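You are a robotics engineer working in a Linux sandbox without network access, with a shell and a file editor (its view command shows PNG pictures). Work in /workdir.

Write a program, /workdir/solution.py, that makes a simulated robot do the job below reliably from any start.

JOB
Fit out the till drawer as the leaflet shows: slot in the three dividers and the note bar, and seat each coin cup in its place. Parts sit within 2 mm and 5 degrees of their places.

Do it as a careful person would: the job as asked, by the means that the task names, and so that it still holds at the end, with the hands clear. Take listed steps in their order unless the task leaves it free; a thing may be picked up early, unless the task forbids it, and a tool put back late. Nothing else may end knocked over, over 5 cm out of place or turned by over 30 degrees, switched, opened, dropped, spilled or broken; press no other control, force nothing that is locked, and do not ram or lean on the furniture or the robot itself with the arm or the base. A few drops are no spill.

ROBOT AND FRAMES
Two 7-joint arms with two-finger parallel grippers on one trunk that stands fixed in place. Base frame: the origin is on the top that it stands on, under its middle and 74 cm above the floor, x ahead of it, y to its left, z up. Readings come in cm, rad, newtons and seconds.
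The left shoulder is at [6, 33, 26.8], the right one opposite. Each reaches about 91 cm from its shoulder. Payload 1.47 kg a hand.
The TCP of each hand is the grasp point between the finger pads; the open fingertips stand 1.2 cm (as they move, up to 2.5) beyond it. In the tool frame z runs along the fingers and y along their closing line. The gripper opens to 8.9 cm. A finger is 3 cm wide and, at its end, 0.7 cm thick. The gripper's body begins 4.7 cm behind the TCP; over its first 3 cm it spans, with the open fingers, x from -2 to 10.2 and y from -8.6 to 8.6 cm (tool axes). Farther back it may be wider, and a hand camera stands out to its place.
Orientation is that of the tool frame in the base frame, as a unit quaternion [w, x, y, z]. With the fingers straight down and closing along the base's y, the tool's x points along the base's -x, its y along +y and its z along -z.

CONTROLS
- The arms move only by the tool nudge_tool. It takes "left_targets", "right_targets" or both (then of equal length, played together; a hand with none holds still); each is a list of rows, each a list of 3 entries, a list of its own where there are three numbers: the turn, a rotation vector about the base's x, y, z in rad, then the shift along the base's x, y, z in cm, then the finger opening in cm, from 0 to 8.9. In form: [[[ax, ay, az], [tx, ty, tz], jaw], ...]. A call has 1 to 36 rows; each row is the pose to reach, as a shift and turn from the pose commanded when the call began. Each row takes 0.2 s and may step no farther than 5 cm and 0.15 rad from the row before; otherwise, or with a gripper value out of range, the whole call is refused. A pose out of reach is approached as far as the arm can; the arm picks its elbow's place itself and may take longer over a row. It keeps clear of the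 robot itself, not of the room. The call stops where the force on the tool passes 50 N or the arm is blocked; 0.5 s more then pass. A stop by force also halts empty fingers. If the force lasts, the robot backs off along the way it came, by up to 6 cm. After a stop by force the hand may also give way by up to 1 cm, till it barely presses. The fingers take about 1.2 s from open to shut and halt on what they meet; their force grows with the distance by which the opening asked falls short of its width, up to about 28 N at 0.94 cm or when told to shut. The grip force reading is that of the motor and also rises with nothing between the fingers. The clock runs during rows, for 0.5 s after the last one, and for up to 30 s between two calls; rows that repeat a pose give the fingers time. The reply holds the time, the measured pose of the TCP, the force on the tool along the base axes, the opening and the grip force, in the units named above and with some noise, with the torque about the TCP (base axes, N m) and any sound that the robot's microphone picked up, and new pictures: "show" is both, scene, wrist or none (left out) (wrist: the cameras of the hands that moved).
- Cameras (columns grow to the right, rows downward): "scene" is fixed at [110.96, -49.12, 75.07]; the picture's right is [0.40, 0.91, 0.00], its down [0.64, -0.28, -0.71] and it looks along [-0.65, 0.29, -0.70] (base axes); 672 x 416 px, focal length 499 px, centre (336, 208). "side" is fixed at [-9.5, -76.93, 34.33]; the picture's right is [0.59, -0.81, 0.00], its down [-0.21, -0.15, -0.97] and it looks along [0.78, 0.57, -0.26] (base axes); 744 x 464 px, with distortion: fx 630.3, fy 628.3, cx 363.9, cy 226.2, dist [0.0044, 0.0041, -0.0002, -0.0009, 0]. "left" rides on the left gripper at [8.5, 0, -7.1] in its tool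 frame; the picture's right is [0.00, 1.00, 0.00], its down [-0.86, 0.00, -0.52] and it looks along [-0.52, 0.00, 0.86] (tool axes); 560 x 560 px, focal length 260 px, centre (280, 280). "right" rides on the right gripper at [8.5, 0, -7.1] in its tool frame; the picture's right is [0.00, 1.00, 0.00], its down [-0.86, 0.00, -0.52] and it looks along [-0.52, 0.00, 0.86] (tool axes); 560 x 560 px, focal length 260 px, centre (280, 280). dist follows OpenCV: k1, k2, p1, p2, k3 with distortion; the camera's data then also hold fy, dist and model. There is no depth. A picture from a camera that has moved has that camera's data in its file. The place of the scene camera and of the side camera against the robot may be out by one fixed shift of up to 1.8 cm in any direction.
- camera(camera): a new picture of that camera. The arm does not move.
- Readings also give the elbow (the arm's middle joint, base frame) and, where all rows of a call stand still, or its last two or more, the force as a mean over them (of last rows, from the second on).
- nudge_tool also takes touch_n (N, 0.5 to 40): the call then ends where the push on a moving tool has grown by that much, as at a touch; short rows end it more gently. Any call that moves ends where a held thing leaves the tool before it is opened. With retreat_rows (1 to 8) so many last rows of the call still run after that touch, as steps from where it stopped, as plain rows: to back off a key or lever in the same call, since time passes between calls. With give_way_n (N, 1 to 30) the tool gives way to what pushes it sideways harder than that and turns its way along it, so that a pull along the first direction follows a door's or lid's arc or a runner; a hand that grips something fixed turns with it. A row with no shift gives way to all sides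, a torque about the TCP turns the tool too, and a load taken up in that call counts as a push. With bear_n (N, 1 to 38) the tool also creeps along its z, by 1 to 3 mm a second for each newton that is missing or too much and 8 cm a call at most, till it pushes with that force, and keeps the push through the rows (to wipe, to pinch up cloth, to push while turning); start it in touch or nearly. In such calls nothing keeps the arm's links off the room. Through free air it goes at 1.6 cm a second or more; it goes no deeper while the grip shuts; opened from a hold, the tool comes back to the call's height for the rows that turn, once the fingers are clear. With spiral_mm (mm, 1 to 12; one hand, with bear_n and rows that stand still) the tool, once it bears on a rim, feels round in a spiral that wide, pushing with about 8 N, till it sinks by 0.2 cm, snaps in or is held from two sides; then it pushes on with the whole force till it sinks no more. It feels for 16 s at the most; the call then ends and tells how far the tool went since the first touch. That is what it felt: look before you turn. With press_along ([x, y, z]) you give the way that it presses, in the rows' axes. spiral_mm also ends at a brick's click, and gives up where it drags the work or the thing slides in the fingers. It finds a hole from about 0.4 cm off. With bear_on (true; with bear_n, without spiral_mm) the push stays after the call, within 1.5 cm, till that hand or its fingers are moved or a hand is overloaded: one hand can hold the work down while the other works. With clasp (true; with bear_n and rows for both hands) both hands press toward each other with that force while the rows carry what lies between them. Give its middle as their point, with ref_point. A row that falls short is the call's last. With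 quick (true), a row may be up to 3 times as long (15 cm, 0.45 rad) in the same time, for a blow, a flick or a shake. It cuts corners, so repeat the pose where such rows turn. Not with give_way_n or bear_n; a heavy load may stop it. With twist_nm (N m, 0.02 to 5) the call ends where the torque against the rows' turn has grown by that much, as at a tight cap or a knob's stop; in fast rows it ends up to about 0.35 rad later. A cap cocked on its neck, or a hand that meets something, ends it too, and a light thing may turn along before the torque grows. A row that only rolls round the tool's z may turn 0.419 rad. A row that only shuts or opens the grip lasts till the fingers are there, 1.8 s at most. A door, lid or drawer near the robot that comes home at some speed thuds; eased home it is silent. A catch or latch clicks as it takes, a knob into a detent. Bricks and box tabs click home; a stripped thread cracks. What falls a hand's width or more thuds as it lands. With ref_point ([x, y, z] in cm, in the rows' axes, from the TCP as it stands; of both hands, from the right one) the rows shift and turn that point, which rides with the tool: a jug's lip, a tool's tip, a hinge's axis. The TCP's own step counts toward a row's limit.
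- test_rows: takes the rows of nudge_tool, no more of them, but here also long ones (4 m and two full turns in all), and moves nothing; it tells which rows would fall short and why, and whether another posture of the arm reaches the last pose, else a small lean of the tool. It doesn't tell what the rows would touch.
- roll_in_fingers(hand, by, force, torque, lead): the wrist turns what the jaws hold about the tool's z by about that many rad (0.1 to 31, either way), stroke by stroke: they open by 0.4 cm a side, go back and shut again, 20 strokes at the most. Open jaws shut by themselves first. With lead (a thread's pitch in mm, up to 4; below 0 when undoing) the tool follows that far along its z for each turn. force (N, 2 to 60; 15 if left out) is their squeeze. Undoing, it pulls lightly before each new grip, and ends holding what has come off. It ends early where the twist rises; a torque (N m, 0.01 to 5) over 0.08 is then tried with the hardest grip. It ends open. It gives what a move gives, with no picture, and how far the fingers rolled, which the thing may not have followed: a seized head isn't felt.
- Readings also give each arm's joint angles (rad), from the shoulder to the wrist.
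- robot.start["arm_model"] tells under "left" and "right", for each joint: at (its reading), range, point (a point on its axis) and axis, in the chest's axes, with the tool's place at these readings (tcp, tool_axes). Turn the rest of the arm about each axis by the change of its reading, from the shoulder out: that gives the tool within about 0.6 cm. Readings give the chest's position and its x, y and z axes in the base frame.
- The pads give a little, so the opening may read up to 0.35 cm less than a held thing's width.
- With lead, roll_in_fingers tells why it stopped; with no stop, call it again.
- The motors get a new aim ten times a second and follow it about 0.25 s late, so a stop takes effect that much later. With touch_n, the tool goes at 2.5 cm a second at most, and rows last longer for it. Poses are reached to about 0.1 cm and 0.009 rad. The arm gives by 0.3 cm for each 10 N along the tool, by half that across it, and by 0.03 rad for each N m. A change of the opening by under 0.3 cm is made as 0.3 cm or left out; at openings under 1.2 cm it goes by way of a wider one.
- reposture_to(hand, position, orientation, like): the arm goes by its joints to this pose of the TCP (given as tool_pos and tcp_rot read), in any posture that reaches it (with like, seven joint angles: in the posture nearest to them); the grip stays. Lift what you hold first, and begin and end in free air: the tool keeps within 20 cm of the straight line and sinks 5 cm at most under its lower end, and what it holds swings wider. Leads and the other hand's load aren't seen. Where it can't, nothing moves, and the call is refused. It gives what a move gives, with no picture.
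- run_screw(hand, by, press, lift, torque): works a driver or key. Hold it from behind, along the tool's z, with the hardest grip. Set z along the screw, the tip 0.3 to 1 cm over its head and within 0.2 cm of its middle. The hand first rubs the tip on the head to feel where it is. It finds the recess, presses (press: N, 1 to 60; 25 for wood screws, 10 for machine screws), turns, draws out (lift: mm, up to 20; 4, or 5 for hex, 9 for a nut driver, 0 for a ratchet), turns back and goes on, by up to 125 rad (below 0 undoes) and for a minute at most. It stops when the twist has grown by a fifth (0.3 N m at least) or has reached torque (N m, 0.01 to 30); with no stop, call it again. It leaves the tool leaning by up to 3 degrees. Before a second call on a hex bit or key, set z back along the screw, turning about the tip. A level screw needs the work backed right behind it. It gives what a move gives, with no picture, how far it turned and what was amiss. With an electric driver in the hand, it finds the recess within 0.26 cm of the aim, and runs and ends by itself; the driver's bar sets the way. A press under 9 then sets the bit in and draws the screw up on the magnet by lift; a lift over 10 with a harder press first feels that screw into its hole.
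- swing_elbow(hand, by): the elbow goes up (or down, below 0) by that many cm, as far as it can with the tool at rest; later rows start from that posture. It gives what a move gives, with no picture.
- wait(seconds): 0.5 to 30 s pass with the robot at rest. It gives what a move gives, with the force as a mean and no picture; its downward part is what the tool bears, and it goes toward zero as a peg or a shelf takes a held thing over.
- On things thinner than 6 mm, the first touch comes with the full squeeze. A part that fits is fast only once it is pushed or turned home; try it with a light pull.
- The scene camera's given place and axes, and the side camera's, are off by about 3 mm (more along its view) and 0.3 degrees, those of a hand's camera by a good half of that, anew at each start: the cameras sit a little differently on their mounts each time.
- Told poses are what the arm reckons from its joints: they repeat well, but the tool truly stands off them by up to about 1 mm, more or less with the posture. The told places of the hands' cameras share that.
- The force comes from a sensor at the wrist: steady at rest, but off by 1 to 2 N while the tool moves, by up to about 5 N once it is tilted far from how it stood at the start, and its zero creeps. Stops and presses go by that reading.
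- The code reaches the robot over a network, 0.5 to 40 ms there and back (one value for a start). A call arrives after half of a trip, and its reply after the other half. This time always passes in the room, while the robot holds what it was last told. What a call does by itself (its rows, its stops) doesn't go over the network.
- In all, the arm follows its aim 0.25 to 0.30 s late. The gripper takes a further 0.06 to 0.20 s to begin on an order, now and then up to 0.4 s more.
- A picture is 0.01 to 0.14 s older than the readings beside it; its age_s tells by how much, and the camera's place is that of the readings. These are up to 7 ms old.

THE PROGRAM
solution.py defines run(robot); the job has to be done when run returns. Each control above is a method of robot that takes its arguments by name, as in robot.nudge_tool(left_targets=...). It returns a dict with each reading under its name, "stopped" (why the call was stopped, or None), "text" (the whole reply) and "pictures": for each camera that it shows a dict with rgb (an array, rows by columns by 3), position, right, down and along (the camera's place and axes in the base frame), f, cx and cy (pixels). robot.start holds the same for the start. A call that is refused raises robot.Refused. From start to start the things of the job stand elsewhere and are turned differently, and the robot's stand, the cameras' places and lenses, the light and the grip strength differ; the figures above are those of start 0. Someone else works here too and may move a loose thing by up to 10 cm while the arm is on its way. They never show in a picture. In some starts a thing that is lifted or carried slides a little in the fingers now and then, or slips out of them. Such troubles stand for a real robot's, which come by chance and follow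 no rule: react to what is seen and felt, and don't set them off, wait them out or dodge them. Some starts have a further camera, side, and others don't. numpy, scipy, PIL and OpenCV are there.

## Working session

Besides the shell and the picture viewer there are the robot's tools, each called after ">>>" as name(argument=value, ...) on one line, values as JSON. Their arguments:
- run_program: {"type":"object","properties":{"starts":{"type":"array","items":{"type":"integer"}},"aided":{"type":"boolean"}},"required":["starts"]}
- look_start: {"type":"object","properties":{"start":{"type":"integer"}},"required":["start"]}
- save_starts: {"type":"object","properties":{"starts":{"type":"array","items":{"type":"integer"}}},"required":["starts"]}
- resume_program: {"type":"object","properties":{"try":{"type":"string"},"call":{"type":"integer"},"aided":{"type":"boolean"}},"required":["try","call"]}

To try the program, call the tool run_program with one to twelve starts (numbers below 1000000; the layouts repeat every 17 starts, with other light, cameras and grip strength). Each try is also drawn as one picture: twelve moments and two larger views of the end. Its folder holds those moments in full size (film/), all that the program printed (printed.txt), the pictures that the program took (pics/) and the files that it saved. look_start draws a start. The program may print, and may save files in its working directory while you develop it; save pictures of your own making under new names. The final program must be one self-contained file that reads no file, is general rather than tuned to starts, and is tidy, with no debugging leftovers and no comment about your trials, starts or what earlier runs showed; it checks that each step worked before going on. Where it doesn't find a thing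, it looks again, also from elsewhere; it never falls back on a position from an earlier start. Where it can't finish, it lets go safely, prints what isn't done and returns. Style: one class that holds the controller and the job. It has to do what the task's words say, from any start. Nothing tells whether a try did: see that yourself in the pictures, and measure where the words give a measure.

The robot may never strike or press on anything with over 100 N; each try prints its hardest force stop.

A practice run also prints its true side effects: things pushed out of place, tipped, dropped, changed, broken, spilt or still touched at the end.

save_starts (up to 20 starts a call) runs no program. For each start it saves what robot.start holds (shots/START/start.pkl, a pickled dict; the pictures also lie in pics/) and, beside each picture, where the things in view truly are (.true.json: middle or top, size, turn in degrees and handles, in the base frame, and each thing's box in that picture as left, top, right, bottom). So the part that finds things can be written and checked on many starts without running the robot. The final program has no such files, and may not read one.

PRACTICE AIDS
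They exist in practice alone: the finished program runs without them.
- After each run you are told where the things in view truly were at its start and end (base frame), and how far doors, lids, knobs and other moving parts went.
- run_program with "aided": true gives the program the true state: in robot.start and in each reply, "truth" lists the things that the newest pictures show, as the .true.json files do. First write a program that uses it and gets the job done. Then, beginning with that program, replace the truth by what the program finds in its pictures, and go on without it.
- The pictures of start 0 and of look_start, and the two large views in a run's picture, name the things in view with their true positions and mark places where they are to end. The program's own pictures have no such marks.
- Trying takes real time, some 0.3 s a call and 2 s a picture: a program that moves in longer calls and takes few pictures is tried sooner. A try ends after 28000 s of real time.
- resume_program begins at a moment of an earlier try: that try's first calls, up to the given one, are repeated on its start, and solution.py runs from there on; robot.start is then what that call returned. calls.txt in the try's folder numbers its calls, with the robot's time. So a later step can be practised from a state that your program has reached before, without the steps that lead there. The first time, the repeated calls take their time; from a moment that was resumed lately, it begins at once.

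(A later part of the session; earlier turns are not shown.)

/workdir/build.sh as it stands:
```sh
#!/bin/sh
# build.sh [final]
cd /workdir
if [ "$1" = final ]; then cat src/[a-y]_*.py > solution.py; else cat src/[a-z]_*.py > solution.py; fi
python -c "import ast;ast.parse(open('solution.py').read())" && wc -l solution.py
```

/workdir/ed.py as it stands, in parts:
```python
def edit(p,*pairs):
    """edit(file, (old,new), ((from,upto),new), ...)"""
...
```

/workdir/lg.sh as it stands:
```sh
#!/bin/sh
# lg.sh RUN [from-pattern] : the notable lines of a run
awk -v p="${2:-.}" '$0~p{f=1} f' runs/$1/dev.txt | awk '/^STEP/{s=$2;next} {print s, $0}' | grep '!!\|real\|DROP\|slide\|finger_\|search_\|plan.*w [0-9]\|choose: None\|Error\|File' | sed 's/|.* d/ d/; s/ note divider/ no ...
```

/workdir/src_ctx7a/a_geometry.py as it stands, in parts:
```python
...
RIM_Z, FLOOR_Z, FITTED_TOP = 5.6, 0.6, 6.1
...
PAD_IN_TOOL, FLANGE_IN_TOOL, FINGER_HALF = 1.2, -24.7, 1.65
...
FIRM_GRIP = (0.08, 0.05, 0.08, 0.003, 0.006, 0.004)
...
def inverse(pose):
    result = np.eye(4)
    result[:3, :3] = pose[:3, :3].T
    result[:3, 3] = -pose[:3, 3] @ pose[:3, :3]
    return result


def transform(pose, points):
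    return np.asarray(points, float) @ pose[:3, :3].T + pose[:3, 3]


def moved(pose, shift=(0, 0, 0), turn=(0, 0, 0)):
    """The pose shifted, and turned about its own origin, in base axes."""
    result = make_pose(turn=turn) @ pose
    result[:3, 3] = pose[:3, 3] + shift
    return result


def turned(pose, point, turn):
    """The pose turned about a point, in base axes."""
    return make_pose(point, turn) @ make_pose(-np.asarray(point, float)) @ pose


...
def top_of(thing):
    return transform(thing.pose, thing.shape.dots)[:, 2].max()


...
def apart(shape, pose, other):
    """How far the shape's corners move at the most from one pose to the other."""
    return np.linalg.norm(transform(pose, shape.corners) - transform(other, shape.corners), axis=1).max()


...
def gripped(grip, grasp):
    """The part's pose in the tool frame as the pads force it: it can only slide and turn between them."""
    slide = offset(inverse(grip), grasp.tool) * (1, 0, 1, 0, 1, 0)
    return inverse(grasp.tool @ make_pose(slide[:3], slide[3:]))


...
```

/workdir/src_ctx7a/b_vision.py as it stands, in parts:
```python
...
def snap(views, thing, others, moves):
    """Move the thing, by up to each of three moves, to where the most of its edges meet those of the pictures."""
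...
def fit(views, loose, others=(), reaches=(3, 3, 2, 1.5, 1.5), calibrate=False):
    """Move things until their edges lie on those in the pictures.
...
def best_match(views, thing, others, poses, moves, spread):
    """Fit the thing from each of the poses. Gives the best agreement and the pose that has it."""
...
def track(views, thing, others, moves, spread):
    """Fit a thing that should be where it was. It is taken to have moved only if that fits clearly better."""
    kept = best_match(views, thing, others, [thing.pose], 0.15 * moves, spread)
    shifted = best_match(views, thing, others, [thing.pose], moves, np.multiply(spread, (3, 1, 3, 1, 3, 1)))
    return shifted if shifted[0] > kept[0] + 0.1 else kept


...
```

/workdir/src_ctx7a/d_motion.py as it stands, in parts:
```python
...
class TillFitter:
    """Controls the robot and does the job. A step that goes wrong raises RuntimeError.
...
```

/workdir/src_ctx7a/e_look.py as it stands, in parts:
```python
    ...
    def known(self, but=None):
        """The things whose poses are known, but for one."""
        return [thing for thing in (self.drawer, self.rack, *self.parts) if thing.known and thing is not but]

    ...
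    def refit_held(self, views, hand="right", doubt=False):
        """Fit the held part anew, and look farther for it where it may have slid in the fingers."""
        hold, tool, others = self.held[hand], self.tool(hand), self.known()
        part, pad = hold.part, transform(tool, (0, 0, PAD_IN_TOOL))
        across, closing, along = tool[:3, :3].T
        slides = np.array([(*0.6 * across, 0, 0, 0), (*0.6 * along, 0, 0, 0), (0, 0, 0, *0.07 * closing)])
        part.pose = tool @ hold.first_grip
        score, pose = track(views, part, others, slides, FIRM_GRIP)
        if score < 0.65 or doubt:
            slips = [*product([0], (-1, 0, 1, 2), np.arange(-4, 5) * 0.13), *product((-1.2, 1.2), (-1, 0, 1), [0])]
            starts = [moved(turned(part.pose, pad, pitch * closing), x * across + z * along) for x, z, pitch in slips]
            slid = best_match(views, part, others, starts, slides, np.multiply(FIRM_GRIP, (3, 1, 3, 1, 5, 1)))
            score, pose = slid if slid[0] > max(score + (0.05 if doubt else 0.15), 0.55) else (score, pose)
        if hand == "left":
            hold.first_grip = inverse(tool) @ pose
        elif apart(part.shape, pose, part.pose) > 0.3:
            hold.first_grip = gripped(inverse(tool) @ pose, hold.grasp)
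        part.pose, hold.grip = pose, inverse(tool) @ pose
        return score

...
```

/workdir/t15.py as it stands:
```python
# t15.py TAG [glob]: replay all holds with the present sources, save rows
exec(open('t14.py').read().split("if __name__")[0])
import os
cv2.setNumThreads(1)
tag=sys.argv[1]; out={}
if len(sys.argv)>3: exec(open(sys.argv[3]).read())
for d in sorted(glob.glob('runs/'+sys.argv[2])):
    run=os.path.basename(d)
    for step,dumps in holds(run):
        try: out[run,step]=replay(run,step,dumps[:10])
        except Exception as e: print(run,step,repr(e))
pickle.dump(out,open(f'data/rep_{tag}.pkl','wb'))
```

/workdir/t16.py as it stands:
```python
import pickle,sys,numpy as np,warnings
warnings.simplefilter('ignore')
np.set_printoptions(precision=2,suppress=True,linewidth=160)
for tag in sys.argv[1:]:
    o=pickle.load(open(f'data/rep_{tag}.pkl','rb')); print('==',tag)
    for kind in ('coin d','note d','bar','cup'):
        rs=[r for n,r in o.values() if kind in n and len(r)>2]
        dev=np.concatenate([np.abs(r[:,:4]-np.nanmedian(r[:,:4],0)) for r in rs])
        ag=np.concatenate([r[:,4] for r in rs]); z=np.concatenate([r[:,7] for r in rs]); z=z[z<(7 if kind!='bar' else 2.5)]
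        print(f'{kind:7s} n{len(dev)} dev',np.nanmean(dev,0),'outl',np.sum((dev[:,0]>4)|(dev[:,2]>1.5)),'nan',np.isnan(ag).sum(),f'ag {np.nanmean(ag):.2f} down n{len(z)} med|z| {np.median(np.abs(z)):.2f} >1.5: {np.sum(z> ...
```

```bash
cd /workdir; export OMP_NUM_THREADS=1 OPENBLAS_NUM_THREADS=1
cat > var5.py <<'E'
def refit_held(self, views, hand="right", doubt=False):
        hold, tool = self.held[hand], self.tool(hand)
        part, others, pad = hold.part, self.known(hold.part), transform(tool, (0, 0, PAD_IN_TOOL))
        across, closing, along = tool[:3, :3].T
        slides = np.array([(*0.6 * across, 0, 0, 0), (*0.6 * along, 0, 0, 0), (0, 0, 0, *0.07 * closing)])
        sways = np.array([(*0.15 * closing, 0, 0, 0), (0, 0, 0, *0.006 * along), (0, 0, 0, *0.006 * across)])
        part.pose = tool @ hold.first_grip
        aside = copy(part)
        snap(views, aside, others, sways)
        score, pose = max((track(views, start, others, slides, FIRM_GRIP) for start in (part, aside)), key=lambda m: m[0])
        if score < (0.65 if top_of(part) > FITTED_TOP + 0.5 else 0.45) or doubt:
            slips = [*product([0], (-1, 0, 1, 2), np.arange(-4, 5) * 0.13), *product((-1.2, 1.2), (-1, 0, 1), [0])]
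            starts = [moved(turned(part.pose, pad, pitch * closing), x * across + z * along) for x, z, pitch in slips]
            slid = best_match(views, part, others, starts, slides, np.multiply(FIRM_GRIP, (3, 1, 3, 1, 5, 1)))
            score, pose = slid if slid[0] > max(score + (0.05 if doubt else 0.15), 0.55) else (score, pose)
        if hand == "left":
            hold.first_grip = inverse(tool) @ pose
        elif apart(part.shape, pose, part.pose) > 0.3:
            hold.first_grip = gripped(inverse(tool) @ pose, hold.grasp)
        part.pose, hold.grip = pose, inverse(tool) @ pose
        return score
TillFitter.refit_held=refit_held
E
python t15.py v5 '033_*' var5.py > /tmp/a.log 2>&1 &
python t15.py v5B '0[23][29]_*' var5.py > /tmp/b.log 2>&1; wait; cat /tmp/a.log /tmp/b.log | head -5; python t16.py base v4 v5 baseB v4B v5B
```

```text
== base
coin d  n56 dev [0.29 0.1  0.34 3.6 ] outl 2 nan 0 ag 0.76 down n15 med|z| 0.78 >1.5: 1 <-1.5: 0
note d  n116 dev [0.32 0.13 0.38 3.77] outl 5 nan 0 ag 0.68 down n25 med|z| 0.42 >1.5: 2 <-1.5: 2
bar     n83 dev [0.62 0.11 0.62 7.1 ] outl 5 nan 0 ag 0.73 down n17 med|z| 0.94 >1.5: 3 <-1.5: 2
cup     n168 dev [0.64 0.15 0.33 8.68] outl 11 nan 0 ag 0.82 down n43 med|z| 0.63 >1.5: 9 <-1.5: 0
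== v4
coin d  n56 dev [0.26 0.16 0.24 2.98] outl 0 nan 0 ag 0.79 down n15 med|z| 0.46 >1.5: 0 <-1.5: 0
note d  n116 dev [0.21 0.19 0.28 2.46] outl 2 nan 0 ag 0.72 down n25 med|z| 0.36 >1.5: 0 <-1.5: 1
bar     n83 dev [0.61 0.16 0.38 4.84] outl 2 nan 0 ag 0.82 down n26 med|z| 0.55 >1.5: 1 <-1.5: 2
cup     n168 dev [0.29 0.14 0.22 6.36] outl 3 nan 0 ag 0.82 down n43 med|z| 0.53 >1.5: 1 <-1.5: 0
== v5
coin d  n56 dev [0.34 0.15 0.36 3.37] outl 2 nan 0 ag 0.80 down n15 med|z| 0.60 >1.5: 0 <-1.5: 0
note d  n116 dev [0.27 0.16 0.33 3.17] outl 4 nan 0 ag 0.72 down n25 med|z| 0.30 >1.5: 0 <-1.5: 3
bar     n83 dev [0.6  0.16 0.42 5.29] outl 3 nan 0 ag 0.82 down n26 med|z| 0.64 >1.5: 1 <-1.5: 2
cup     n168 dev [0.34 0.14 0.2  6.96] outl 3 nan 0 ag 0.83 down n43 med|z| 0.54 >1.5: 2 <-1.5: 0
== baseB
coin d  n89 dev [0.35 0.11 0.39 3.68] outl 4 nan 0 ag 0.76 down n22 med|z| 0.58 >1.5: 1 <-1.5: 1
note d  n166 dev [0.29 0.13 0.37 3.09] outl 6 nan 0 ag 0.70 down n42 med|z| 0.33 >1.5: 0 <-1.5: 2
bar     n93 dev [0.86 0.13 0.6  5.83] outl 13 nan 0 ag 0.83 down n21 med|z| 0.77 >1.5: 1 <-1.5: 2
cup     n257 dev [ 0.5   0.13  0.44 10.44] outl 14 nan 0 ag 0.83 down n61 med|z| 0.64 >1.5: 5 <-1.5: 1
== v4B
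coin d  n89 dev [0.22 0.18 0.31 3.21] outl 3 nan 0 ag 0.82 down n22 med|z| 0.57 >1.5: 0 <-1.5: 0
note d  n166 dev [0.3  0.21 0.31 3.09] outl 3 nan 0 ag 0.72 down n42 med|z| 0.36 >1.5: 1 <-1.5: 2
bar     n93 dev [0.46 0.12 0.26 5.74] outl 2 nan 0 ag 0.87 down n21 med|z| 0.38 >1.5: 1 <-1.5: 0
cup     n257 dev [0.48 0.2  0.58 9.69] outl 26 nan 0 ag 0.82 down n61 med|z| 0.59 >1.5: 7 <-1.5: 2
== v5B
coin d  n89 dev [0.22 0.17 0.34 3.24] outl 7 nan 0 ag 0.82 down n22 med|z| 0.55 >1.5: 0 <-1.5: 0
note d  n166 dev [0.27 0.21 0.34 2.88] outl 5 nan 0 ag 0.73 down n42 med|z| 0.32 >1.5: 0 <-1.5: 1
bar     n93 dev [0.63 0.11 0.27 6.35] outl 6 nan 0 ag 0.87 down n21 med|z| 0.38 >1.5: 2 <-1.5: 0
cup     n257 dev [0.37 0.15 0.45 7.98] outl 16 nan 0 ag 0.84 down n61 med|z| 0.57 >1.5: 4 <-1.5: 0
```

```bash
cd /workdir; export OMP_NUM_THREADS=1 OPENBLAS_NUM_THREADS=1
python - <<'E'
s=open('var5.py').read()
s=s.replace("""        score, pose = max((track(views, start, others, slides, FIRM_GRIP) for start in (part, aside)), key=lambda m: m[0])
""","""        centred, swayed = (track(views, start, others, slides, FIRM_GRIP) for start in (part, aside))
        score, pose = centred if centred[0] > swayed[0] + 0.07 else swayed
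""")
open('var6.py','w').write(s)
E
python t15.py v6 '033_*' var6.py > /tmp/a.log 2>&1 &
python t15.py v6B '0[23][29]_*' var6.py > /tmp/b.log 2>&1; wait; cat /tmp/a.log /tmp/b.log | head -5; python t16.py v6 v6B
```

```text
== v6
coin d  n56 dev [0.26 0.17 0.24 2.92] outl 0 nan 0 ag 0.80 down n15 med|z| 0.46 >1.5: 0 <-1.5: 0
note d  n116 dev [0.22 0.18 0.3  2.99] outl 3 nan 0 ag 0.72 down n25 med|z| 0.29 >1.5: 0 <-1.5: 1
bar     n83 dev [0.61 0.15 0.36 4.95] outl 2 nan 0 ag 0.82 down n26 med|z| 0.55 >1.5: 1 <-1.5: 2
cup     n168 dev [0.25 0.13 0.18 6.2 ] outl 1 nan 0 ag 0.83 down n43 med|z| 0.52 >1.5: 0 <-1.5: 0
== v6B
coin d  n89 dev [0.22 0.18 0.32 3.  ] outl 6 nan 0 ag 0.83 down n22 med|z| 0.55 >1.5: 0 <-1.5: 0
note d  n166 dev [0.28 0.21 0.3  2.76] outl 3 nan 0 ag 0.72 down n42 med|z| 0.36 >1.5: 1 <-1.5: 1
bar     n93 dev [0.43 0.11 0.26 5.7 ] outl 2 nan 0 ag 0.87 down n21 med|z| 0.38 >1.5: 1 <-1.5: 0
cup     n257 dev [0.36 0.17 0.47 7.39] outl 18 nan 0 ag 0.84 down n61 med|z| 0.58 >1.5: 4 <-1.5: 0
```

```bash
cd /workdir; python - <<'E'
from ed import edit
edit('e_look.py',
('''        """Fit the held part anew, and look farther for it where it may have slid in the fingers."""
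        hold, tool, others = self.held[hand], self.tool(hand), self.known()
        part, pad = hold.part, transform(tool, (0, 0, PAD_IN_TOOL))
''','''        """Fit the held part anew, and look farther for it where it may have slid in the fingers.

        It may sit a little aside, since the pads give. Down between the walls it shows too little for a good fit.
        """
        hold, tool = self.held[hand], self.tool(hand)
        part, others, pad = hold.part, self.known(hold.part), transform(tool, (0, 0, PAD_IN_TOOL))
'''),
('''        part.pose = tool @ hold.first_grip
        score, pose = track(views, part, others, slides, FIRM_GRIP)
        if score < 0.65 or doubt:
''','''        sways = np.array([(*0.15 * closing, 0, 0, 0), (0, 0, 0, *0.006 * along), (0, 0, 0, *0.006 * across)])
        part.pose = tool @ hold.first_grip
        aside = copy(part)
        snap(views, aside, others, sways)
        centred, swayed = (track(views, start, others, slides, FIRM_GRIP) for start in (part, aside))
        score, pose = centred if centred[0] > swayed[0] + 0.07 else swayed
        if score < (0.65 if top_of(part) > FITTED_TOP + 0.5 else 0.45) or doubt:
'''))
E
diff -r src src_ctx7a; ./build.sh; OMP_NUM_THREADS=1 python t14.py
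```

```text
diff -r src/e_look.py src_ctx7a/e_look.py
192,197c192,194
<         """Fit the held part anew, and look farther for it where it may have slid in the fingers.
< 
<         It may sit a little aside, since the pads give. Down between the walls it shows too little for a good fit.
<         """
<         hold, tool = self.held[hand], self.tool(hand)
<         part, others, pad = hold.part, self.known(hold.part), transform(tool, (0, 0, PAD_IN_TOOL))
---
>         """Fit the held part anew, and look farther for it where it may have slid in the fingers."""
>         hold, tool, others = self.held[hand], self.tool(hand), self.known()
>         part, pad = hold.part, transform(tool, (0, 0, PAD_IN_TOOL))
200d196
<         sways = np.array([(*0.15 * closing, 0, 0, 0), (0, 0, 0, *0.006 * along), (0, 0, 0, *0.006 * across)])
202,206c198,199
<         aside = copy(part)
<         snap(views, aside, others, sways)
<         centred, swayed = (track(views, start, others, slides, FIRM_GRIP) for start in (part, aside))
<         score, pose = centred if centred[0] > swayed[0] + 0.07 else swayed
<         if score < (0.65 if top_of(part) > FITTED_TOP + 0.5 else 0.45) or doubt:
---
>         score, pose = track(views, part, others, slides, FIRM_GRIP)
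>         if score < 0.65 or doubt:
1896 solution.py
[[ 1.16  1.33 22.21 10.18  0.81  2.68 -0.4  51.93]
 [-1.42  0.94 22.73 13.46  0.87 -1.8  -0.01 15.98]
 [-2.28  1.18 23.17  9.32  0.77 -3.27 -0.75  2.87]
 [-1.71  1.02 22.34  8.89  0.79 -1.86 -0.6  -0.25]
 [-2.1   1.08 21.72  3.63  0.77 -2.96  0.03 21.39]
 [ 1.95  1.22 22.68  4.62  0.8   1.03 -0.18 20.51]
 [ 2.32  1.6  22.82 -6.35  0.71  0.92 -0.56 13.62]
 [ 2.47  1.19 23.28  3.05  0.76  0.72 -0.86 -0.17]
 [ 1.46  1.46 22.36 10.24  0.72  0.48 -0.26  0.03]
 [ 1.38  1.2  22.33 -7.14  0.75  0.66 -0.3  -0.7 ]]
```

>>> run_program(starts=[113,114,115,116,117,118,119,120,121,122,123,124])

```text
start 113: the program ran to its end; ended at 394 s after 278 calls; force stops 0; side effects: none; picture: runs/034_start113/film.png
truly, at the start (base frame, cm): till drawer middle [52.9, -17.4, 2.8], turned 1.0 degrees; walnut coin divider middle [26.4, -21.9, 2.9], turned 93.0 degrees; birch note divider middle [22.1, -22.1, 2.9], turned 93.0 degrees; birch note divider middle [30.7, -21.7, 2.9], turned -87.0 degrees; walnut note bar middle [35.1, -21.5, 3.5], turned 93.0 degrees; red coin cup middle [82.8, -10.9, 3.3], turned -15.0 degrees; yellow coin cup middle [70.0, -30.7, 3.3], turned 179.0 degrees; blue coin cup middle [76.4, -20.0, 3.6], turned 3.0 degrees; till drawer leaflet middle [45.2, 14.3, 13.3], turned 4.0 degrees; divider parts board middle [28.6, -21.8, 1.3], turned 3.0 degrees
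truly, at the end (base frame, cm): till drawer middle [53.0, -17.4, 2.8], turned 1.0 degrees; walnut coin divider middle [53.0, -21.5, 2.9], turned -179.0 degrees; birch note divider middle [56.8, -16.3, 2.9], turned 91.0 degrees; birch note divider middle [49.0, -16.5, 2.9], turned 91.0 degrees; walnut note bar middle [52.8, -12.4, 5.2], turned -179.0 degrees; red coin cup middle [45.3, -24.8, 3.0], turned 1.0 degrees; yellow coin cup middle [53.2, -24.7, 3.0], turned 1.0 degrees; blue coin cup middle [61.0, -24.4, 3.0], turned -179.0 degrees; coin cup board middle [76.4, -20.0, 0.6], turned 3.0 degrees; till drawer leaflet middle [45.2, 14.3, 13.3], turned 4.0 degrees; divider parts board middle [28.2, -21.8, 1.3], turned 3.0 degrees
the fingers met something on the way to the blue cup

start 114: the program ran to its end; ended at 468 s after 319 calls; force stops 0; side effects: none; picture: runs/034_start114/film.png
truly, at the start (base frame, cm): till drawer middle [54.8, -14.5, 2.8], turned -177.0 degrees; walnut coin divider middle [26.3, -22.5, 2.9], turned 85.0 degrees; birch note divider middle [22.0, -22.2, 2.9], turned 85.0 degrees; birch note divider middle [30.6, -22.9, 2.9], turned -95.0 degrees; walnut note bar middle [35.0, -23.2, 3.5], turned 85.0 degrees; red coin cup middle [82.8, -14.5, 3.6], turned -164.0 degrees; yellow coin cup middle [75.5, -35.8, 3.6], turned 128.0 degrees; blue coin cup middle [74.3, -24.8, 3.6], turned -66.0 degrees; coin cup board middle [77.6, -22.7, 0.6], turned 0.0 degrees; till drawer leaflet middle [51.5, 13.8, 13.3], turned -7.0 degrees; divider parts board middle [28.5, -22.7, 1.3], turned -5.0 degrees
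truly, at the end (base frame, cm): till drawer middle [54.7, -14.5, 2.8], turned -177.0 degrees; walnut coin divider middle [54.4, -10.3, 2.9], turned -177.0 degrees; birch note divider middle [58.6, -15.2, 2.9], turned -87.0 degrees; birch note divider middle [50.8, -15.7, 2.9], turned -87.0 degrees; walnut note bar middle [55.0, -19.5, 5.2], turned -177.0 degrees; red coin cup middle [62.1, -6.7, 3.0], turned 3.0 degrees; yellow coin cup middle [54.3, -7.1, 3.0], turned -177.0 degrees; blue coin cup middle [46.5, -7.7, 3.0], turned 3.0 degrees; coin cup board middle [77.6, -22.7, 0.6], turned 0.0 degrees; till drawer leaflet middle [51.5, 13.8, 13.3], turned -7.0 degrees; divider parts board middle [28.5, -22.7, 1.3], turned -5.0 degrees; counter door blank middle [36.5, -5.8, -20.1], turned 0.0 degrees; cabinet bottom panel middle [72.5, -5.8, -20.1], turned 0.0 degrees
the first note divider slipped out of the fingers
the blue cup slipped out of the fingers

start 115: the program ran to its end; ended at 324 s after 246 calls; force stops 0; side effects: none; picture: runs/034_start115/film.png
truly, at the start (base frame, cm): till drawer middle [53.6, -18.5, 2.8], turned -6.0 degrees; walnut coin divider middle [26.5, -22.0, 2.9], turned 88.0 degrees; birch note divider middle [22.2, -21.8, 2.9], turned 88.0 degrees; birch note divider middle [30.8, -22.1, 2.9], turned -92.0 degrees; walnut note bar middle [35.2, -22.3, 3.5], turned 88.0 degrees; red coin cup middle [83.4, -12.8, 3.6], turned -22.0 degrees; yellow coin cup middle [74.8, -33.5, 3.6], turned 8.0 degrees; blue coin cup middle [82.7, -22.9, 3.6], turned 99.0 degrees; till drawer leaflet middle [45.0, 12.8, 13.3], turned -3.0 degrees; divider parts board middle [28.7, -22.0, 1.3], turned -2.0 degrees
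truly, at the end (base frame, cm): till drawer middle [53.6, -18.5, 2.8], turned -6.0 degrees; walnut coin divider middle [53.2, -22.7, 2.9], turned -6.0 degrees; birch note divider middle [57.7, -18.0, 2.9], turned 84.0 degrees; birch note divider middle [49.9, -17.1, 2.9], turned 84.0 degrees; walnut note bar middle [54.2, -13.6, 5.2], turned 174.0 degrees; red coin cup middle [45.1, -25.0, 3.0], turned -6.0 degrees; yellow coin cup middle [52.9, -25.8, 3.0], turned 174.0 degrees; blue coin cup middle [60.7, -26.6, 3.0], turned 174.0 degrees; till drawer leaflet middle [45.0, 12.8, 13.3], turned -3.0 degrees; coin cup board middle [77.8, -20.7, 0.6], turned -6.0 degrees; divider parts board middle [28.7, -22.0, 1.3], turned -2.0 degrees

start 116: the program ran to its end; ended at 338 s after 261 calls; force stops 0; side effects: none; picture: runs/034_start116/film.png
truly, at the start (base frame, cm): till drawer middle [54.5, -15.0, 2.8], turned 0.0 degrees; walnut coin divider middle [27.3, -22.6, 2.9], turned 96.0 degrees; birch note divider middle [23.0, -23.0, 2.9], turned 96.0 degrees; birch note divider middle [31.5, -22.1, 2.9], turned -84.0 degrees; walnut note bar middle [35.9, -21.7, 3.5], turned 96.0 degrees; red coin cup middle [80.9, -10.6, 3.6], turned 106.0 degrees; yellow coin cup middle [70.4, -36.8, 3.3], turned 40.0 degrees; blue coin cup middle [82.1, -20.7, 3.6], turned -159.0 degrees; till drawer leaflet middle [58.9, 16.4, 13.3], turned -9.0 degrees; divider parts board middle [29.4, -22.3, 1.3], turned 6.0 degrees
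truly, at the end (base frame, cm): till drawer middle [54.3, -15.0, 2.8], turned 0.0 degrees; walnut coin divider middle [54.3, -19.2, 2.9], turned 180.0 degrees; birch note divider middle [58.2, -13.9, 2.9], turned 90.0 degrees; birch note divider middle [50.4, -14.0, 2.9], turned 90.0 degrees; walnut note bar middle [54.3, -10.0, 5.2], turned 180.0 degrees; red coin cup middle [46.5, -22.2, 3.0], turned 0.0 degrees; yellow coin cup middle [54.3, -22.3, 3.0], turned 0.0 degrees; blue coin cup middle [62.1, -22.3, 3.0], turned 180.0 degrees; coin cup board middle [77.4, -23.2, 0.6], turned -4.0 degrees; till drawer leaflet middle [58.9, 16.4, 13.3], turned -9.0 degrees; divider parts board middle [29.1, -22.3, 1.3], turned 6.0 degrees

start 117: the program ran to its end; ended at 365 s after 261 calls; force stops 0; side effects: none; picture: runs/034_start117/film.png
truly, at the start (base frame, cm): till drawer middle [53.1, -18.9, 2.8], turned -91.0 degrees; walnut coin divider middle [25.8, -24.7, 2.9], turned 92.0 degrees; birch note divider middle [21.5, -24.8, 2.9], turned 92.0 degrees; birch note divider middle [30.1, -24.5, 2.9], turned -88.0 degrees; walnut note bar middle [34.5, -24.3, 3.5], turned 92.0 degrees; red coin cup middle [82.7, -8.2, 3.2], turned -25.0 degrees; yellow coin cup middle [76.9, -34.1, 3.6], turned 119.0 degrees; blue coin cup middle [73.8, -23.5, 3.6], turned 81.0 degrees; till drawer leaflet middle [53.4, 14.6, 13.3], turned -13.0 degrees; coin cup board middle [77.4, -22.8, 0.6], turned 3.0 degrees; divider parts board middle [28.0, -24.6, 1.3], turned 2.0 degrees
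truly, at the end (base frame, cm): till drawer middle [53.1, -18.9, 2.8], turned -91.0 degrees; walnut coin divider middle [48.9, -18.8, 2.9], turned 89.0 degrees; birch note divider middle [54.0, -22.8, 2.9], turned -1.0 degrees; birch note divider middle [54.1, -15.0, 2.9], turned -1.0 degrees; walnut note bar middle [58.1, -19.0, 5.2], turned 89.0 degrees; red coin cup middle [45.9, -10.9, 3.0], turned 89.0 degrees; yellow coin cup middle [45.8, -18.8, 3.0], turned 89.0 degrees; blue coin cup middle [45.7, -26.6, 3.0], turned 89.0 degrees; coin cup board middle [77.4, -22.8, 0.6], turned 3.0 degrees; divider parts board middle [28.0, -24.6, 1.3], turned 2.0 degrees; till drawer leaflet middle [53.4, 14.6, 13.3], turned -13.0 degrees
the blue cup is not where it was

start 118: the program ran to its end; ended at 278 s after 211 calls; force stops 0; side effects: none; picture: runs/034_start118/film.png
truly, at the start (base frame, cm): till drawer middle [53.9, -23.3, 2.8], turned -174.0 degrees; walnut coin divider middle [26.4, -21.8, 2.9], turned 91.0 degrees; birch note divider middle [22.1, -21.9, 2.9], turned 91.0 degrees; birch note divider middle [30.7, -21.8, 2.9], turned -89.0 degrees; walnut note bar middle [35.1, -21.7, 3.5], turned 91.0 degrees; red coin cup middle [73.6, -11.0, 3.6], turned 157.0 degrees; yellow coin cup middle [78.3, -33.4, 3.6], turned -40.0 degrees; blue coin cup middle [73.2, -23.5, 3.6], turned -113.0 degrees; till drawer leaflet middle [44.1, 16.5, 13.3], turned 6.0 degrees; divider parts board middle [28.6, -21.8, 1.3], turned 1.0 degrees
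truly, at the end (base frame, cm): till drawer middle [54.0, -23.2, 2.8], turned -174.0 degrees; walnut coin divider middle [53.6, -19.1, 2.9], turned -174.0 degrees; birch note divider middle [58.0, -23.8, 2.9], turned -84.0 degrees; birch note divider middle [50.2, -24.6, 2.9], turned -84.0 degrees; walnut note bar middle [54.5, -28.2, 5.2], turned -174.0 degrees; red coin cup middle [61.1, -15.2, 3.0], turned -175.0 degrees; yellow coin cup middle [53.3, -16.0, 3.0], turned 6.0 degrees; blue coin cup middle [45.5, -16.8, 3.0], turned -174.0 degrees; coin cup board middle [76.1, -22.3, 0.6], turned 3.0 degrees; till drawer leaflet middle [44.1, 16.5, 13.3], turned 6.0 degrees; divider parts board middle [28.6, -21.8, 1.3], turned 1.0 degrees

start 119: the program ran to its end; ended at 325 s after 239 calls; force stops 0; side effects: none; picture: runs/034_start119/film.png
truly, at the start (base frame, cm): till drawer middle [54.9, -18.0, 2.8], turned -1.0 degrees; walnut coin divider middle [27.0, -21.8, 2.9], turned 96.0 degrees; birch note divider middle [22.7, -22.2, 2.9], turned 96.0 degrees; birch note divider middle [31.3, -21.3, 2.9], turned -84.0 degrees; walnut note bar middle [35.7, -20.9, 3.5], turned 96.0 degrees; red coin cup middle [82.4, -12.1, 3.6], turned -40.0 degrees; yellow coin cup middle [75.1, -31.7, 3.6], turned 71.0 degrees; blue coin cup middle [77.8, -21.0, 3.6], turned 1.0 degrees; till drawer leaflet middle [55.3, 12.9, 13.3], turned -3.0 degrees; divider parts board middle [29.2, -21.5, 1.3], turned 6.0 degrees; coin cup board middle [77.8, -21.0, 0.6], turned 1.0 degrees
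truly, at the end (base frame, cm): till drawer middle [54.9, -18.0, 2.8], turned -1.0 degrees; walnut coin divider middle [54.8, -22.2, 2.9], turned 179.0 degrees; birch note divider middle [58.8, -17.0, 2.9], turned 89.0 degrees; birch note divider middle [51.0, -16.9, 2.9], turned 89.0 degrees; walnut note bar middle [55.0, -13.0, 5.2], turned 179.0 degrees; red coin cup middle [47.1, -25.2, 3.0], turned 179.0 degrees; yellow coin cup middle [54.8, -25.3, 3.0], turned -1.0 degrees; blue coin cup middle [62.6, -25.4, 3.0], turned -1.0 degrees; coin cup board middle [77.8, -21.0, 0.6], turned 1.0 degrees; till drawer leaflet middle [55.3, 12.9, 13.3], turned -3.0 degrees; divider parts board middle [29.0, -21.5, 1.3], turned 6.0 degrees

start 120: the program ran to its end; ended at 320 s after 234 calls; force stops 0; side effects: none; picture: runs/034_start120/film.png
truly, at the start (base frame, cm): till drawer middle [54.5, -15.0, 2.8], turned 0.0 degrees; walnut coin divider middle [27.0, -23.1, 2.9], turned 98.0 degrees; birch note divider middle [22.8, -23.7, 2.9], turned 98.0 degrees; birch note divider middle [31.3, -22.5, 2.9], turned -82.0 degrees; walnut note bar middle [35.7, -21.9, 3.5], turned 98.0 degrees; red coin cup middle [79.1, -9.2, 3.6], turned -167.0 degrees; yellow coin cup middle [77.1, -37.3, 3.1], turned 9.0 degrees; blue coin cup middle [73.3, -22.5, 3.6], turned -21.0 degrees; till drawer leaflet middle [59.0, 14.1, 13.3], turned -10.0 degrees; divider parts board middle [29.2, -22.8, 1.3], turned 8.0 degrees; coin cup board middle [76.6, -22.1, 0.6], turned 6.0 degrees
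truly, at the end (base frame, cm): till drawer middle [54.5, -15.0, 2.8], turned 0.0 degrees; walnut coin divider middle [54.5, -19.2, 2.9], turned -180.0 degrees; birch note divider middle [58.5, -14.0, 2.9], turned 90.0 degrees; birch note divider middle [50.6, -14.0, 2.9], turned 90.0 degrees; walnut note bar middle [54.6, -10.0, 5.2], turned -180.0 degrees; red coin cup middle [46.7, -22.3, 3.0], turned 1.0 degrees; yellow coin cup middle [54.6, -22.3, 3.0], turned 0.0 degrees; blue coin cup middle [62.4, -22.2, 3.0], turned -180.0 degrees; coin cup board middle [76.6, -22.1, 0.6], turned 6.0 degrees; till drawer leaflet middle [59.0, 14.1, 13.3], turned -10.0 degrees; divider parts board middle [29.2, -22.8, 1.3], turned 8.0 degrees

start 121: the program ran to its end; ended at 332 s after 245 calls; force stops 0; side effects: none; picture: runs/034_start121/film.png
truly, at the start (base frame, cm): till drawer middle [55.0, -15.0, 2.8], turned -4.0 degrees; walnut coin divider middle [27.5, -23.3, 2.9], turned 94.0 degrees; birch note divider middle [23.2, -23.6, 2.9], turned 94.0 degrees; birch note divider middle [31.8, -23.0, 2.9], turned -86.0 degrees; walnut note bar middle [36.2, -22.7, 3.5], turned 94.0 degrees; red coin cup middle [81.6, -12.8, 3.6], turned 130.0 degrees; yellow coin cup middle [72.2, -35.4, 3.3], turned -18.0 degrees; blue coin cup middle [78.4, -22.6, 3.6], turned 2.0 degrees; till drawer leaflet middle [57.1, 13.7, 13.3], turned 3.0 degrees; divider parts board middle [29.7, -23.1, 1.3], turned 4.0 degrees
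truly, at the end (base frame, cm): till drawer middle [54.9, -15.0, 2.8], turned -4.0 degrees; walnut coin divider middle [54.6, -19.2, 2.9], turned 176.0 degrees; birch note divider middle [51.1, -13.7, 2.9], turned 86.0 degrees; birch note divider middle [58.9, -14.3, 2.9], turned 86.0 degrees; walnut note bar middle [55.3, -10.0, 5.2], turned 176.0 degrees; red coin cup middle [46.6, -21.7, 3.0], turned -4.0 degrees; yellow coin cup middle [54.5, -22.3, 3.0], turned -4.0 degrees; blue coin cup middle [62.2, -22.8, 3.0], turned -4.0 degrees; coin cup board middle [78.4, -22.6, 0.6], turned 2.0 degrees; till drawer leaflet middle [57.1, 13.7, 13.3], turned 3.0 degrees; divider parts board middle [29.6, -23.2, 1.3], turned 4.0 degrees

start 122: the program ran to its end; ended at 347 s after 245 calls; force stops 0; side effects: none; picture: runs/034_start122/film.png
truly, at the start (base frame, cm): till drawer middle [54.8, -15.0, 2.8], turned 0.0 degrees; walnut coin divider middle [24.9, -19.7, 2.9], turned 107.0 degrees; birch note divider middle [20.8, -21.0, 2.9], turned 107.0 degrees; birch note divider middle [29.0, -18.5, 2.9], turned -73.0 degrees; walnut note bar middle [33.2, -17.2, 3.5], turned 107.0 degrees; red coin cup middle [71.9, -7.2, 3.3], turned -80.0 degrees; yellow coin cup middle [75.1, -31.1, 3.6], turned 85.0 degrees; blue coin cup middle [83.7, -12.6, 3.2], turned 88.0 degrees; till drawer leaflet middle [49.4, 16.5, 13.3], turned 9.0 degrees; divider parts board middle [27.0, -19.1, 1.3], turned 17.0 degrees
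truly, at the end (base frame, cm): till drawer middle [54.8, -15.0, 2.8], turned 0.0 degrees; walnut coin divider middle [54.8, -19.2, 2.9], turned 1.0 degrees; birch note divider middle [58.7, -14.0, 2.9], turned 91.0 degrees; birch note divider middle [50.9, -14.0, 2.9], turned 91.0 degrees; walnut note bar middle [54.7, -10.0, 5.2], turned -180.0 degrees; red coin cup middle [47.1, -22.4, 3.0], turned -180.0 degrees; yellow coin cup middle [54.9, -22.3, 3.0], turned 1.0 degrees; blue coin cup middle [62.7, -22.2, 3.0], turned -180.0 degrees; coin cup board middle [77.8, -20.6, 0.6], turned 11.0 degrees; till drawer leaflet middle [49.4, 16.5, 13.3], turned 9.0 degrees; divider parts board middle [27.1, -19.1, 1.3], turned 17.0 degrees

start 123: the program ran to its end; ended at 427 s after 321 calls; force stops 0; side effects: none; picture: runs/034_start123/film.png
truly, at the start (base frame, cm): till drawer middle [52.8, -18.8, 2.8], turned 12.0 degrees; walnut coin divider middle [23.3, -19.6, 2.9], turned 98.0 degrees; birch note divider middle [19.1, -20.2, 2.9], turned 98.0 degrees; birch note divider middle [27.6, -19.0, 2.9], turned -82.0 degrees; walnut note bar middle [31.9, -18.4, 3.5], turned 98.0 degrees; red coin cup middle [77.8, -11.8, 3.6], turned -133.0 degrees; yellow coin cup middle [78.3, -34.8, 3.6], turned -180.0 degrees; blue coin cup middle [74.3, -23.8, 3.6], turned -30.0 degrees; till drawer leaflet middle [54.5, 14.7, 13.3], turned 9.0 degrees; divider parts board middle [25.5, -19.3, 1.3], turned 8.0 degrees
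truly, at the end (base frame, cm): till drawer middle [52.9, -18.7, 2.8], turned 12.0 degrees; walnut coin divider middle [53.8, -22.9, 2.9], turned -168.0 degrees; birch note divider middle [56.5, -16.9, 2.9], turned 102.0 degrees; birch note divider middle [48.9, -18.6, 2.9], turned 102.0 degrees; walnut note bar middle [51.9, -13.9, 5.2], turned -168.0 degrees; red coin cup middle [46.8, -27.6, 3.0], turned -168.0 degrees; yellow coin cup middle [54.5, -25.9, 3.0], turned 12.0 degrees; blue coin cup middle [62.1, -24.2, 3.0], turned 12.0 degrees; coin cup board middle [77.5, -23.5, 0.6], turned 2.0 degrees; divider parts board middle [25.5, -19.3, 1.3], turned 8.0 degrees; till drawer leaflet middle [54.5, 14.7, 13.3], turned 9.0 degrees
the note bar would not go in
the yellow cup is not where it was

start 124: the program ran to its end; ended at 278 s after 209 calls; force stops 0; side effects: none; picture: runs/034_start124/film.png
truly, at the start (base frame, cm): till drawer middle [55.8, -15.8, 2.8], turned 1.0 degrees; walnut coin divider middle [27.4, -20.3, 2.9], turned 87.0 degrees; birch note divider middle [23.1, -20.1, 2.9], turned 87.0 degrees; birch note divider middle [31.7, -20.6, 2.9], turned -93.0 degrees; walnut note bar middle [36.1, -20.8, 3.5], turned 87.0 degrees; red coin cup middle [75.5, -11.0, 3.6], turned -102.0 degrees; yellow coin cup middle [77.2, -34.4, 3.6], turned 98.0 degrees; blue coin cup middle [75.1, -23.0, 3.6], turned 83.0 degrees; till drawer leaflet middle [49.3, 14.5, 13.3], turned -2.0 degrees; divider parts board middle [29.6, -20.5, 1.3], turned -3.0 degrees
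truly, at the end (base frame, cm): till drawer middle [55.9, -15.7, 2.8], turned 1.0 degrees; walnut coin divider middle [55.9, -19.9, 2.9], turned -179.0 degrees; birch note divider middle [59.7, -14.7, 2.9], turned 91.0 degrees; birch note divider middle [51.9, -14.8, 2.9], turned 91.0 degrees; walnut note bar middle [55.7, -10.8, 5.2], turned 1.0 degrees; red coin cup middle [48.3, -23.2, 3.0], turned -179.0 degrees; yellow coin cup middle [56.1, -23.0, 3.0], turned 1.0 degrees; blue coin cup middle [63.8, -22.8, 3.0], turned 1.0 degrees; coin cup board middle [76.7, -23.5, 0.6], turned 0.0 degrees; divider parts board middle [29.5, -20.5, 1.3], turned -3.0 degrees; till drawer leaflet middle [49.3, 14.5, 13.3], turned -2.0 degrees
```

```bash
cd /workdir; ls runs/034_start123 | grep -v "pkl" ; for s in 113 114 117 123; do echo == $s; ./lg.sh 034_start$s | grep '!!\|real'; done; for d in runs/034_*; do echo $d $(grep -c line_up $d/dev.txt); done | tr '\n' ' '; grep -n "STEP\|!!" runs/034_start123/dev.txt | cut -c1-100 | tr '\n' ' '
```

```text
calls.txt
dev.txt
film
film.png
pics
printed.txt
solution.py
== 113
226 [338] !! grip: the fingers met something on the way to the blue cup  d46
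272 real 536 cpu 41
== 114
57 [84] !! nudge: the first note slipped out of the fingers  d10
229 [330] !! nudge: the blue cup slipped out of the fingers  d43
313 real 634 cpu 58
== 117
168 [224] !! confirm: the blue cup is not where it was  d37
254 real 512 cpu 43
== 123
112 [194] !! insert: the note bar would not go in  d39
248 [310] !! confirm: the yellow cup is not where it was  d57
315 real 606 cpu 60
runs/034_start113 7 runs/034_start114 7 runs/034_start115 8 runs/034_start116 9 runs/034_start117 7 runs/034_start118 7 runs/034_start119 7 runs/034_start120 7 runs/034_start121 7 runs/034_start122 7 runs/034_start123 11 runs/034_start124 7 1:STEP 0 7:STEP 12 11:STEP 16 18:STEP 24 34:STEP 45 41:STEP 53 57:STEP 75 64:STEP 83 80:STEP 104 87:STEP 112 127:[194] !! insert: the note bar would not go in | None w 1.2 [ 52.57 -13.75   8.57] [-0.234, 0.485 130:STEP 176 132:STEP 178 148:STEP 199 160:STEP 211 176:STEP 226 184:STEP 235 198:STEP 248 205:[310] !! confirm: the yellow cup is not where it was | None w 7.25 [ 75.94 -34.84  10.94] [-2.70 208:STEP 261 210:STEP 263 224:STEP 279 230:STEP 285 242:STEP 301 256:STEP 315 
```

```bash
cd /workdir; sed -n 80,148p runs/034_start123/dev.txt | cut -c1-170; sed -n '/STEP 226/,/STEP 2[3-9]/p' runs/034_start113/dev.txt | cut -c1-170
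```

```text
STEP 104
[140] plan: note bar tool [-0.   0.   2.2] z [ 0.  0. -1.] w 1.2/3.0
[144] travel: [ 32. -18.  12.] [-0.2 -0.5  0.7  2.8  0.5  0.8  1.6] roll 1.9
[144] confirm: note bar [ 31.94 -18.34   3.46] [ 0. -0. 98.] 0.91 d19
[149] feel_to: short 0.03 F [-0.3, -0.3, 0.0] T [0.05, -0.03, 0.0] w 3.0 
[149] confirm: note bar [ 31.94 -18.3    3.46] [ 0. -0. 98.] 0.86 d20
[150] set_jaw: right 0.0 -> 1.2 F [-0.5, -0.3, 0.0] [-0.3, 0.8, -0.7]
STEP 112
[152] choose: [ 51.8 -13.9   4.3]
[156] travel: [ 52. -14.  12.] [-0.3  0.3  0.8  2.1 -0.3  0.8  0.4] roll 0.2
[158] bring_left: True [41.01  0.13 25.26] apart 17.7
[158] measure_held: d21 off [ 0.82  0.04 52.86] [ 9.7  3.4 -2.2] ag 0.88 0.94 0.65 0.89 grip [-0.11  0.03  2.15]
[161] feel_to: short 0.06 F [-0.4, -0.1, -0.3] T [0.02, -0.04, 0.0] w 1.2 
[161] measure_held: d22 off [-0.93 -0.91 17.  ] [-6.7 -7.1 -2.3] ag 0.93 0.93 0.58 0.87 grip [-0.07  0.    2.2 ]
[162] feel_to: short 0.07 F [-0.4, -0.1, -0.4] T [0.01, -0.04, 0.0] w 1.2 
[162] line_up: aim err [ 0.5 -0.  -0.3  3.1  1.9 -2. ]
[164] feel_to: short 0.13 F [-2.8, -1.3, 3.1] T [0.08, -0.42, 0.02] w 1.2 
[164] measure_held: d23 off [ 0.29 -0.27  4.05] [-3.5 33.4 -3.2] ag 0.86 0.91 0.56 0.91 grip [-0.16  0.03  2.31]
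[166] measure_held: d24 off [ 0.3   0.59 23.77] [-5.  49.3 -1.5] ag 0.93 0.91 0.52 0.86 grip [-0.07  0.01  2.15]
[166] measure_held: d25 off [ 0.14  0.46 23.48] [ 1.7 43.8 -1.4] ag 0.93 0.91 0.52 0.86 grip [-0.05  0.01  2.17]
[169] feel_to: short 0.04 F [-0.2, -0.1, -0.4] T [0.02, -0.02, 0.0] w 1.2 
[169] measure_held: d26 off [ 0.44  0.37 17.1 ] [ 2.9  4.  -2. ] ag 0.93 0.93 0.57 0.87 grip [-0.1   0.03  2.17]
[170] feel_to: short 0.02 F [-0.5, -0.1, -0.6] T [0.02, -0.07, 0.0] w 1.2 
[170] line_up: aim err [ 0.  -0.1 -0.1 -0.7  3.1 -1.7]
[172] feel_to: short 0.75 F [-0.5, -0.3, -0.7] T [0.03, -0.06, 0.02] w 1.2 stopped in row 4 (righ
[172] measure_held: d27 off [ 1.47 -0.16 10.62] [-12.7   6.5  -1.9] ag 0.84 0.87 0.54 0.86 grip [-0.24  0.01  2.24]
[174] feel_to: short 0.58 F [-0.6, -0.4, 0.3] T [0.0, 0.0, 0.01] w 1.2 stopped in row 5 (righ
[174] measure_held: d28 off [-0.92  0.03  2.52] [ 2.9 77.7 -0.1] ag 0.93 0.88 0.63 0.90 grip [-0.03 -0.03  2.17]
[176] measure_held: d29 off [-1.05  0.06 23.5 ] [ 2.7 75.  -1.3] ag 0.91 0.92 0.58 0.88 grip [0.02 0.02 2.13]
[176] measure_held: d30 off [-1.03  0.11 23.34] [ 2.4 75.4 -1.1] ag 0.89 0.89 0.55 0.90 grip [0.03 0.02 2.15]
[179] feel_to: short 0.03 F [-0.5, -0.2, -0.6] T [0.04, -0.06, 0.0] w 1.2 
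[179] measure_held: d31 off [ 1.49 -0.06 17.06] [-4.3  7.2 -1.3] ag 0.88 0.89 0.55 0.88 grip [-0.11  0.02  2.16]
[180] feel_to: short 0.06 F [-0.4, -0.2, -0.5] T [0.02, -0.04, -0.01] w 1.2 
[180] line_up: aim err [-0.4  0.1 -0.2  4.9 -5.2 -1.1]
[182] feel_to: short 0.44 F [-0.5, -0.3, -0.6] T [0.04, -0.05, 0.01] w 1.2 stopped in row 5 (righ
[182] measure_held: d32 off [-0.63 -0.53  8.4 ] [-7.5 38.4  0.1] ag 0.75 0.89 0.59 0.89 grip [-0.02  0.01  2.14]
[184] measure_held: d33 off [ 1.1  -0.66 24.24] [-1.3 50.2  1.5] ag 0.87 0.90 0.51 0.89 grip [-0.2  0.   2.1]
[184] measure_held: d34 off [ 0.45 -0.73 23.94] [-7.  44.4  2. ] ag 0.86 0.90 0.52 0.89 grip [-0.13  0.01  2.13]
[187] feel_to: short 0.09 F [-0.5, -0.5, -0.7] T [0.08, -0.05, 0.0] w 1.2 
[187] measure_held: d35 off [ 1.5   0.89 17.3 ] [2.4 4.6 1.4] ag 0.85 0.91 0.49 0.88 grip [-0.28  0.01  2.1 ]
[189] feel_to: short 0.05 F [-0.5, -0.3, -0.6] T [0.06, -0.04, -0.01] w 1.2 
[189] measure_held: d36 off [ 0.17  0.19 17.26] [2.4 6.3 2. ] ag 0.85 0.90 0.55 0.89 grip [-0.31  0.01  2.13]
[190] feel_to: short 0.04 F [-0.5, -0.2, -0.6] T [0.03, -0.05, 0.01] w 1.2 
[190] line_up: aim err [-0.2 -0.2  0.2  1.9  1.4  3.1]
[192] feel_to: short 0.30 F [-0.9, -0.9, 2.4] T [0.12, -0.38, -0.05] w 1.2 
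[192] measure_held: d37 off [-4.25  0.3   5.27] [-1.4 38.8 -3.9] ag 0.76 0.88 0.65 0.89 grip [-0.06  0.03  2.25]
[194] measure_held: d38 off [-5.53 -0.   23.27] [ 0.9 27.9  1.1] ag 0.86 0.91 0.54 0.90 grip [ 0.2  -0.    1.97]
[194] !! insert: the note bar would not go in | None w 1.2 [ 52.57 -13.75   8.57] [-0.234, 0.485, 0.682, 1.93, -0.325, 0.986, 0.396] d39
[200] park_left: [34.01 12.   35.98] [0.635, -0.426, 0.007, 2.075, 0.002, 1.492, -2.499]
[203] reposture: right [ 47.96 -24.99  28.04] [0.091, -0.171, 0.089, 2.073, 0.019, 1.239, 0.173]
STEP 176
[205] travel: [ 53. -19.  26.] [ 0.1  0.1  0.2  1.9 -0.   1.2  0.3] roll 0.3
STEP 178
[205] choose: [ 51.9 -13.9   4.3]
[209] travel: [ 52. -14.  11.] [ 0.2  0.4  0.2  1.9 -0.   1.1  0.2] roll 0.2
[211] bring_left: True [41.05  0.23 25.23] apart 19.1
[211] measure_held: d40 off [ 0.3   0.37 51.39] [-4.7 12.2  1.8] ag 0.77 0.97 0.66 0.87 grip [0.12 0.01 2.07]
[214] feel_to: short 0.05 F [-0.4, -0.3, -0.7] T [0.05, -0.03, 0.01] w 1.2 
[214] measure_held: d41 off [-0.41  0.54 16.58] [ 9.3 -0.4  2.3] ag 0.83 0.88 0.59 0.88 grip [0.19 0.04 2.07]
[215] feel_to: short 0.06 F [-0.4, -0.2, -0.7] T [0.05, -0.03, 0.01] w 1.2 
[215] line_up: aim err [ 0.5 -0.1 -0.2 -7.6 -3.1  2. ]
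[217] feel_to: short 0.06 F [-0.5, -0.3, -0.9] T [0.05, -0.05, -0.01] w 1.2 
[217] measure_held: d42 off [-0.6  -0.08  3.08] [-2.4 -1.4  1.8] ag 0.82 0.90 0.59 0.91 grip [ 0.26 -0.    2.08]
[218] feel_to: short 0.36 F [-0.9, -0.4, -0.1] T [0.04, -0.01, -0.03] w 1.2 stopped in row 3 (righ
[218] measure_held: d43 off [-1.59 -0.27 -0.05] [-9.  -2.2  2.1] ag 0.80 0.89 0.61 0.90 grip [0.28 0.01 2.09]
[220] set_jaw: right 2.4 -> 2.39 F [-0.6, -0.3, -0.4] [-0.7, 0.3, -1.3]
[223] park_left: [33.92 12.05 35.98] [0.634, -0.428, 0.007, 2.077, 0.003, 1.496, -2.498]
[223] seat_error: note bar 0.10 0.81 n1
STEP 199
STEP 226
[322] travel: [ 28. -20.  19.] [-0.1 -0.9  0.6  2.8  0.4  1.2  1.7] roll 2.1
[326] travel: [ 27. -21.  19.] [ 0.3 -0.8  0.2  2.8  0.2  1.2  0.4] roll 0.5
[326] search_cup: blue cup (28, -21) 0.95 [ 27.05 -14.7    4.21] [ 0.3 -0.2 45.4]
[326] plan: blue cup tool [-0.   0.   3.9] z [ 0.  0. -1.] w 0.5/1.9
[331] travel: [ 27. -15.  13.] [ 0.5 -0.5  0.2  2.8  0.1  0.8 -0.2] roll -0.1
[331] confirm: blue cup [ 27.03 -14.77   4.22] [ 0.6  0.4 45.2] 0.95 d45
[335] feel_to: short 2.00 F [-0.3, -0.2, 1.3] T [0.01, 0.02, 0.0] w 1.88 stopped in row 13 (rig
[336] set_jaw: right 1.9 -> 1.88 F [0.3, 0.4, 0.5] [0.0, 0.2, 0.2]
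[338] !! grip: the fingers met something on the way to the blue cup | None w 1.88 [ 27.1  -14.78  13.72] [0.541, -0.557, 0.175, 2.817, 0.129, 0.885, -0.185] d46
[340] park_left: [33.95 12.   35.95] [0.564, -0.424, 0.061, 2.073, 0.026, 1.497, -2.525]
STEP 242
```

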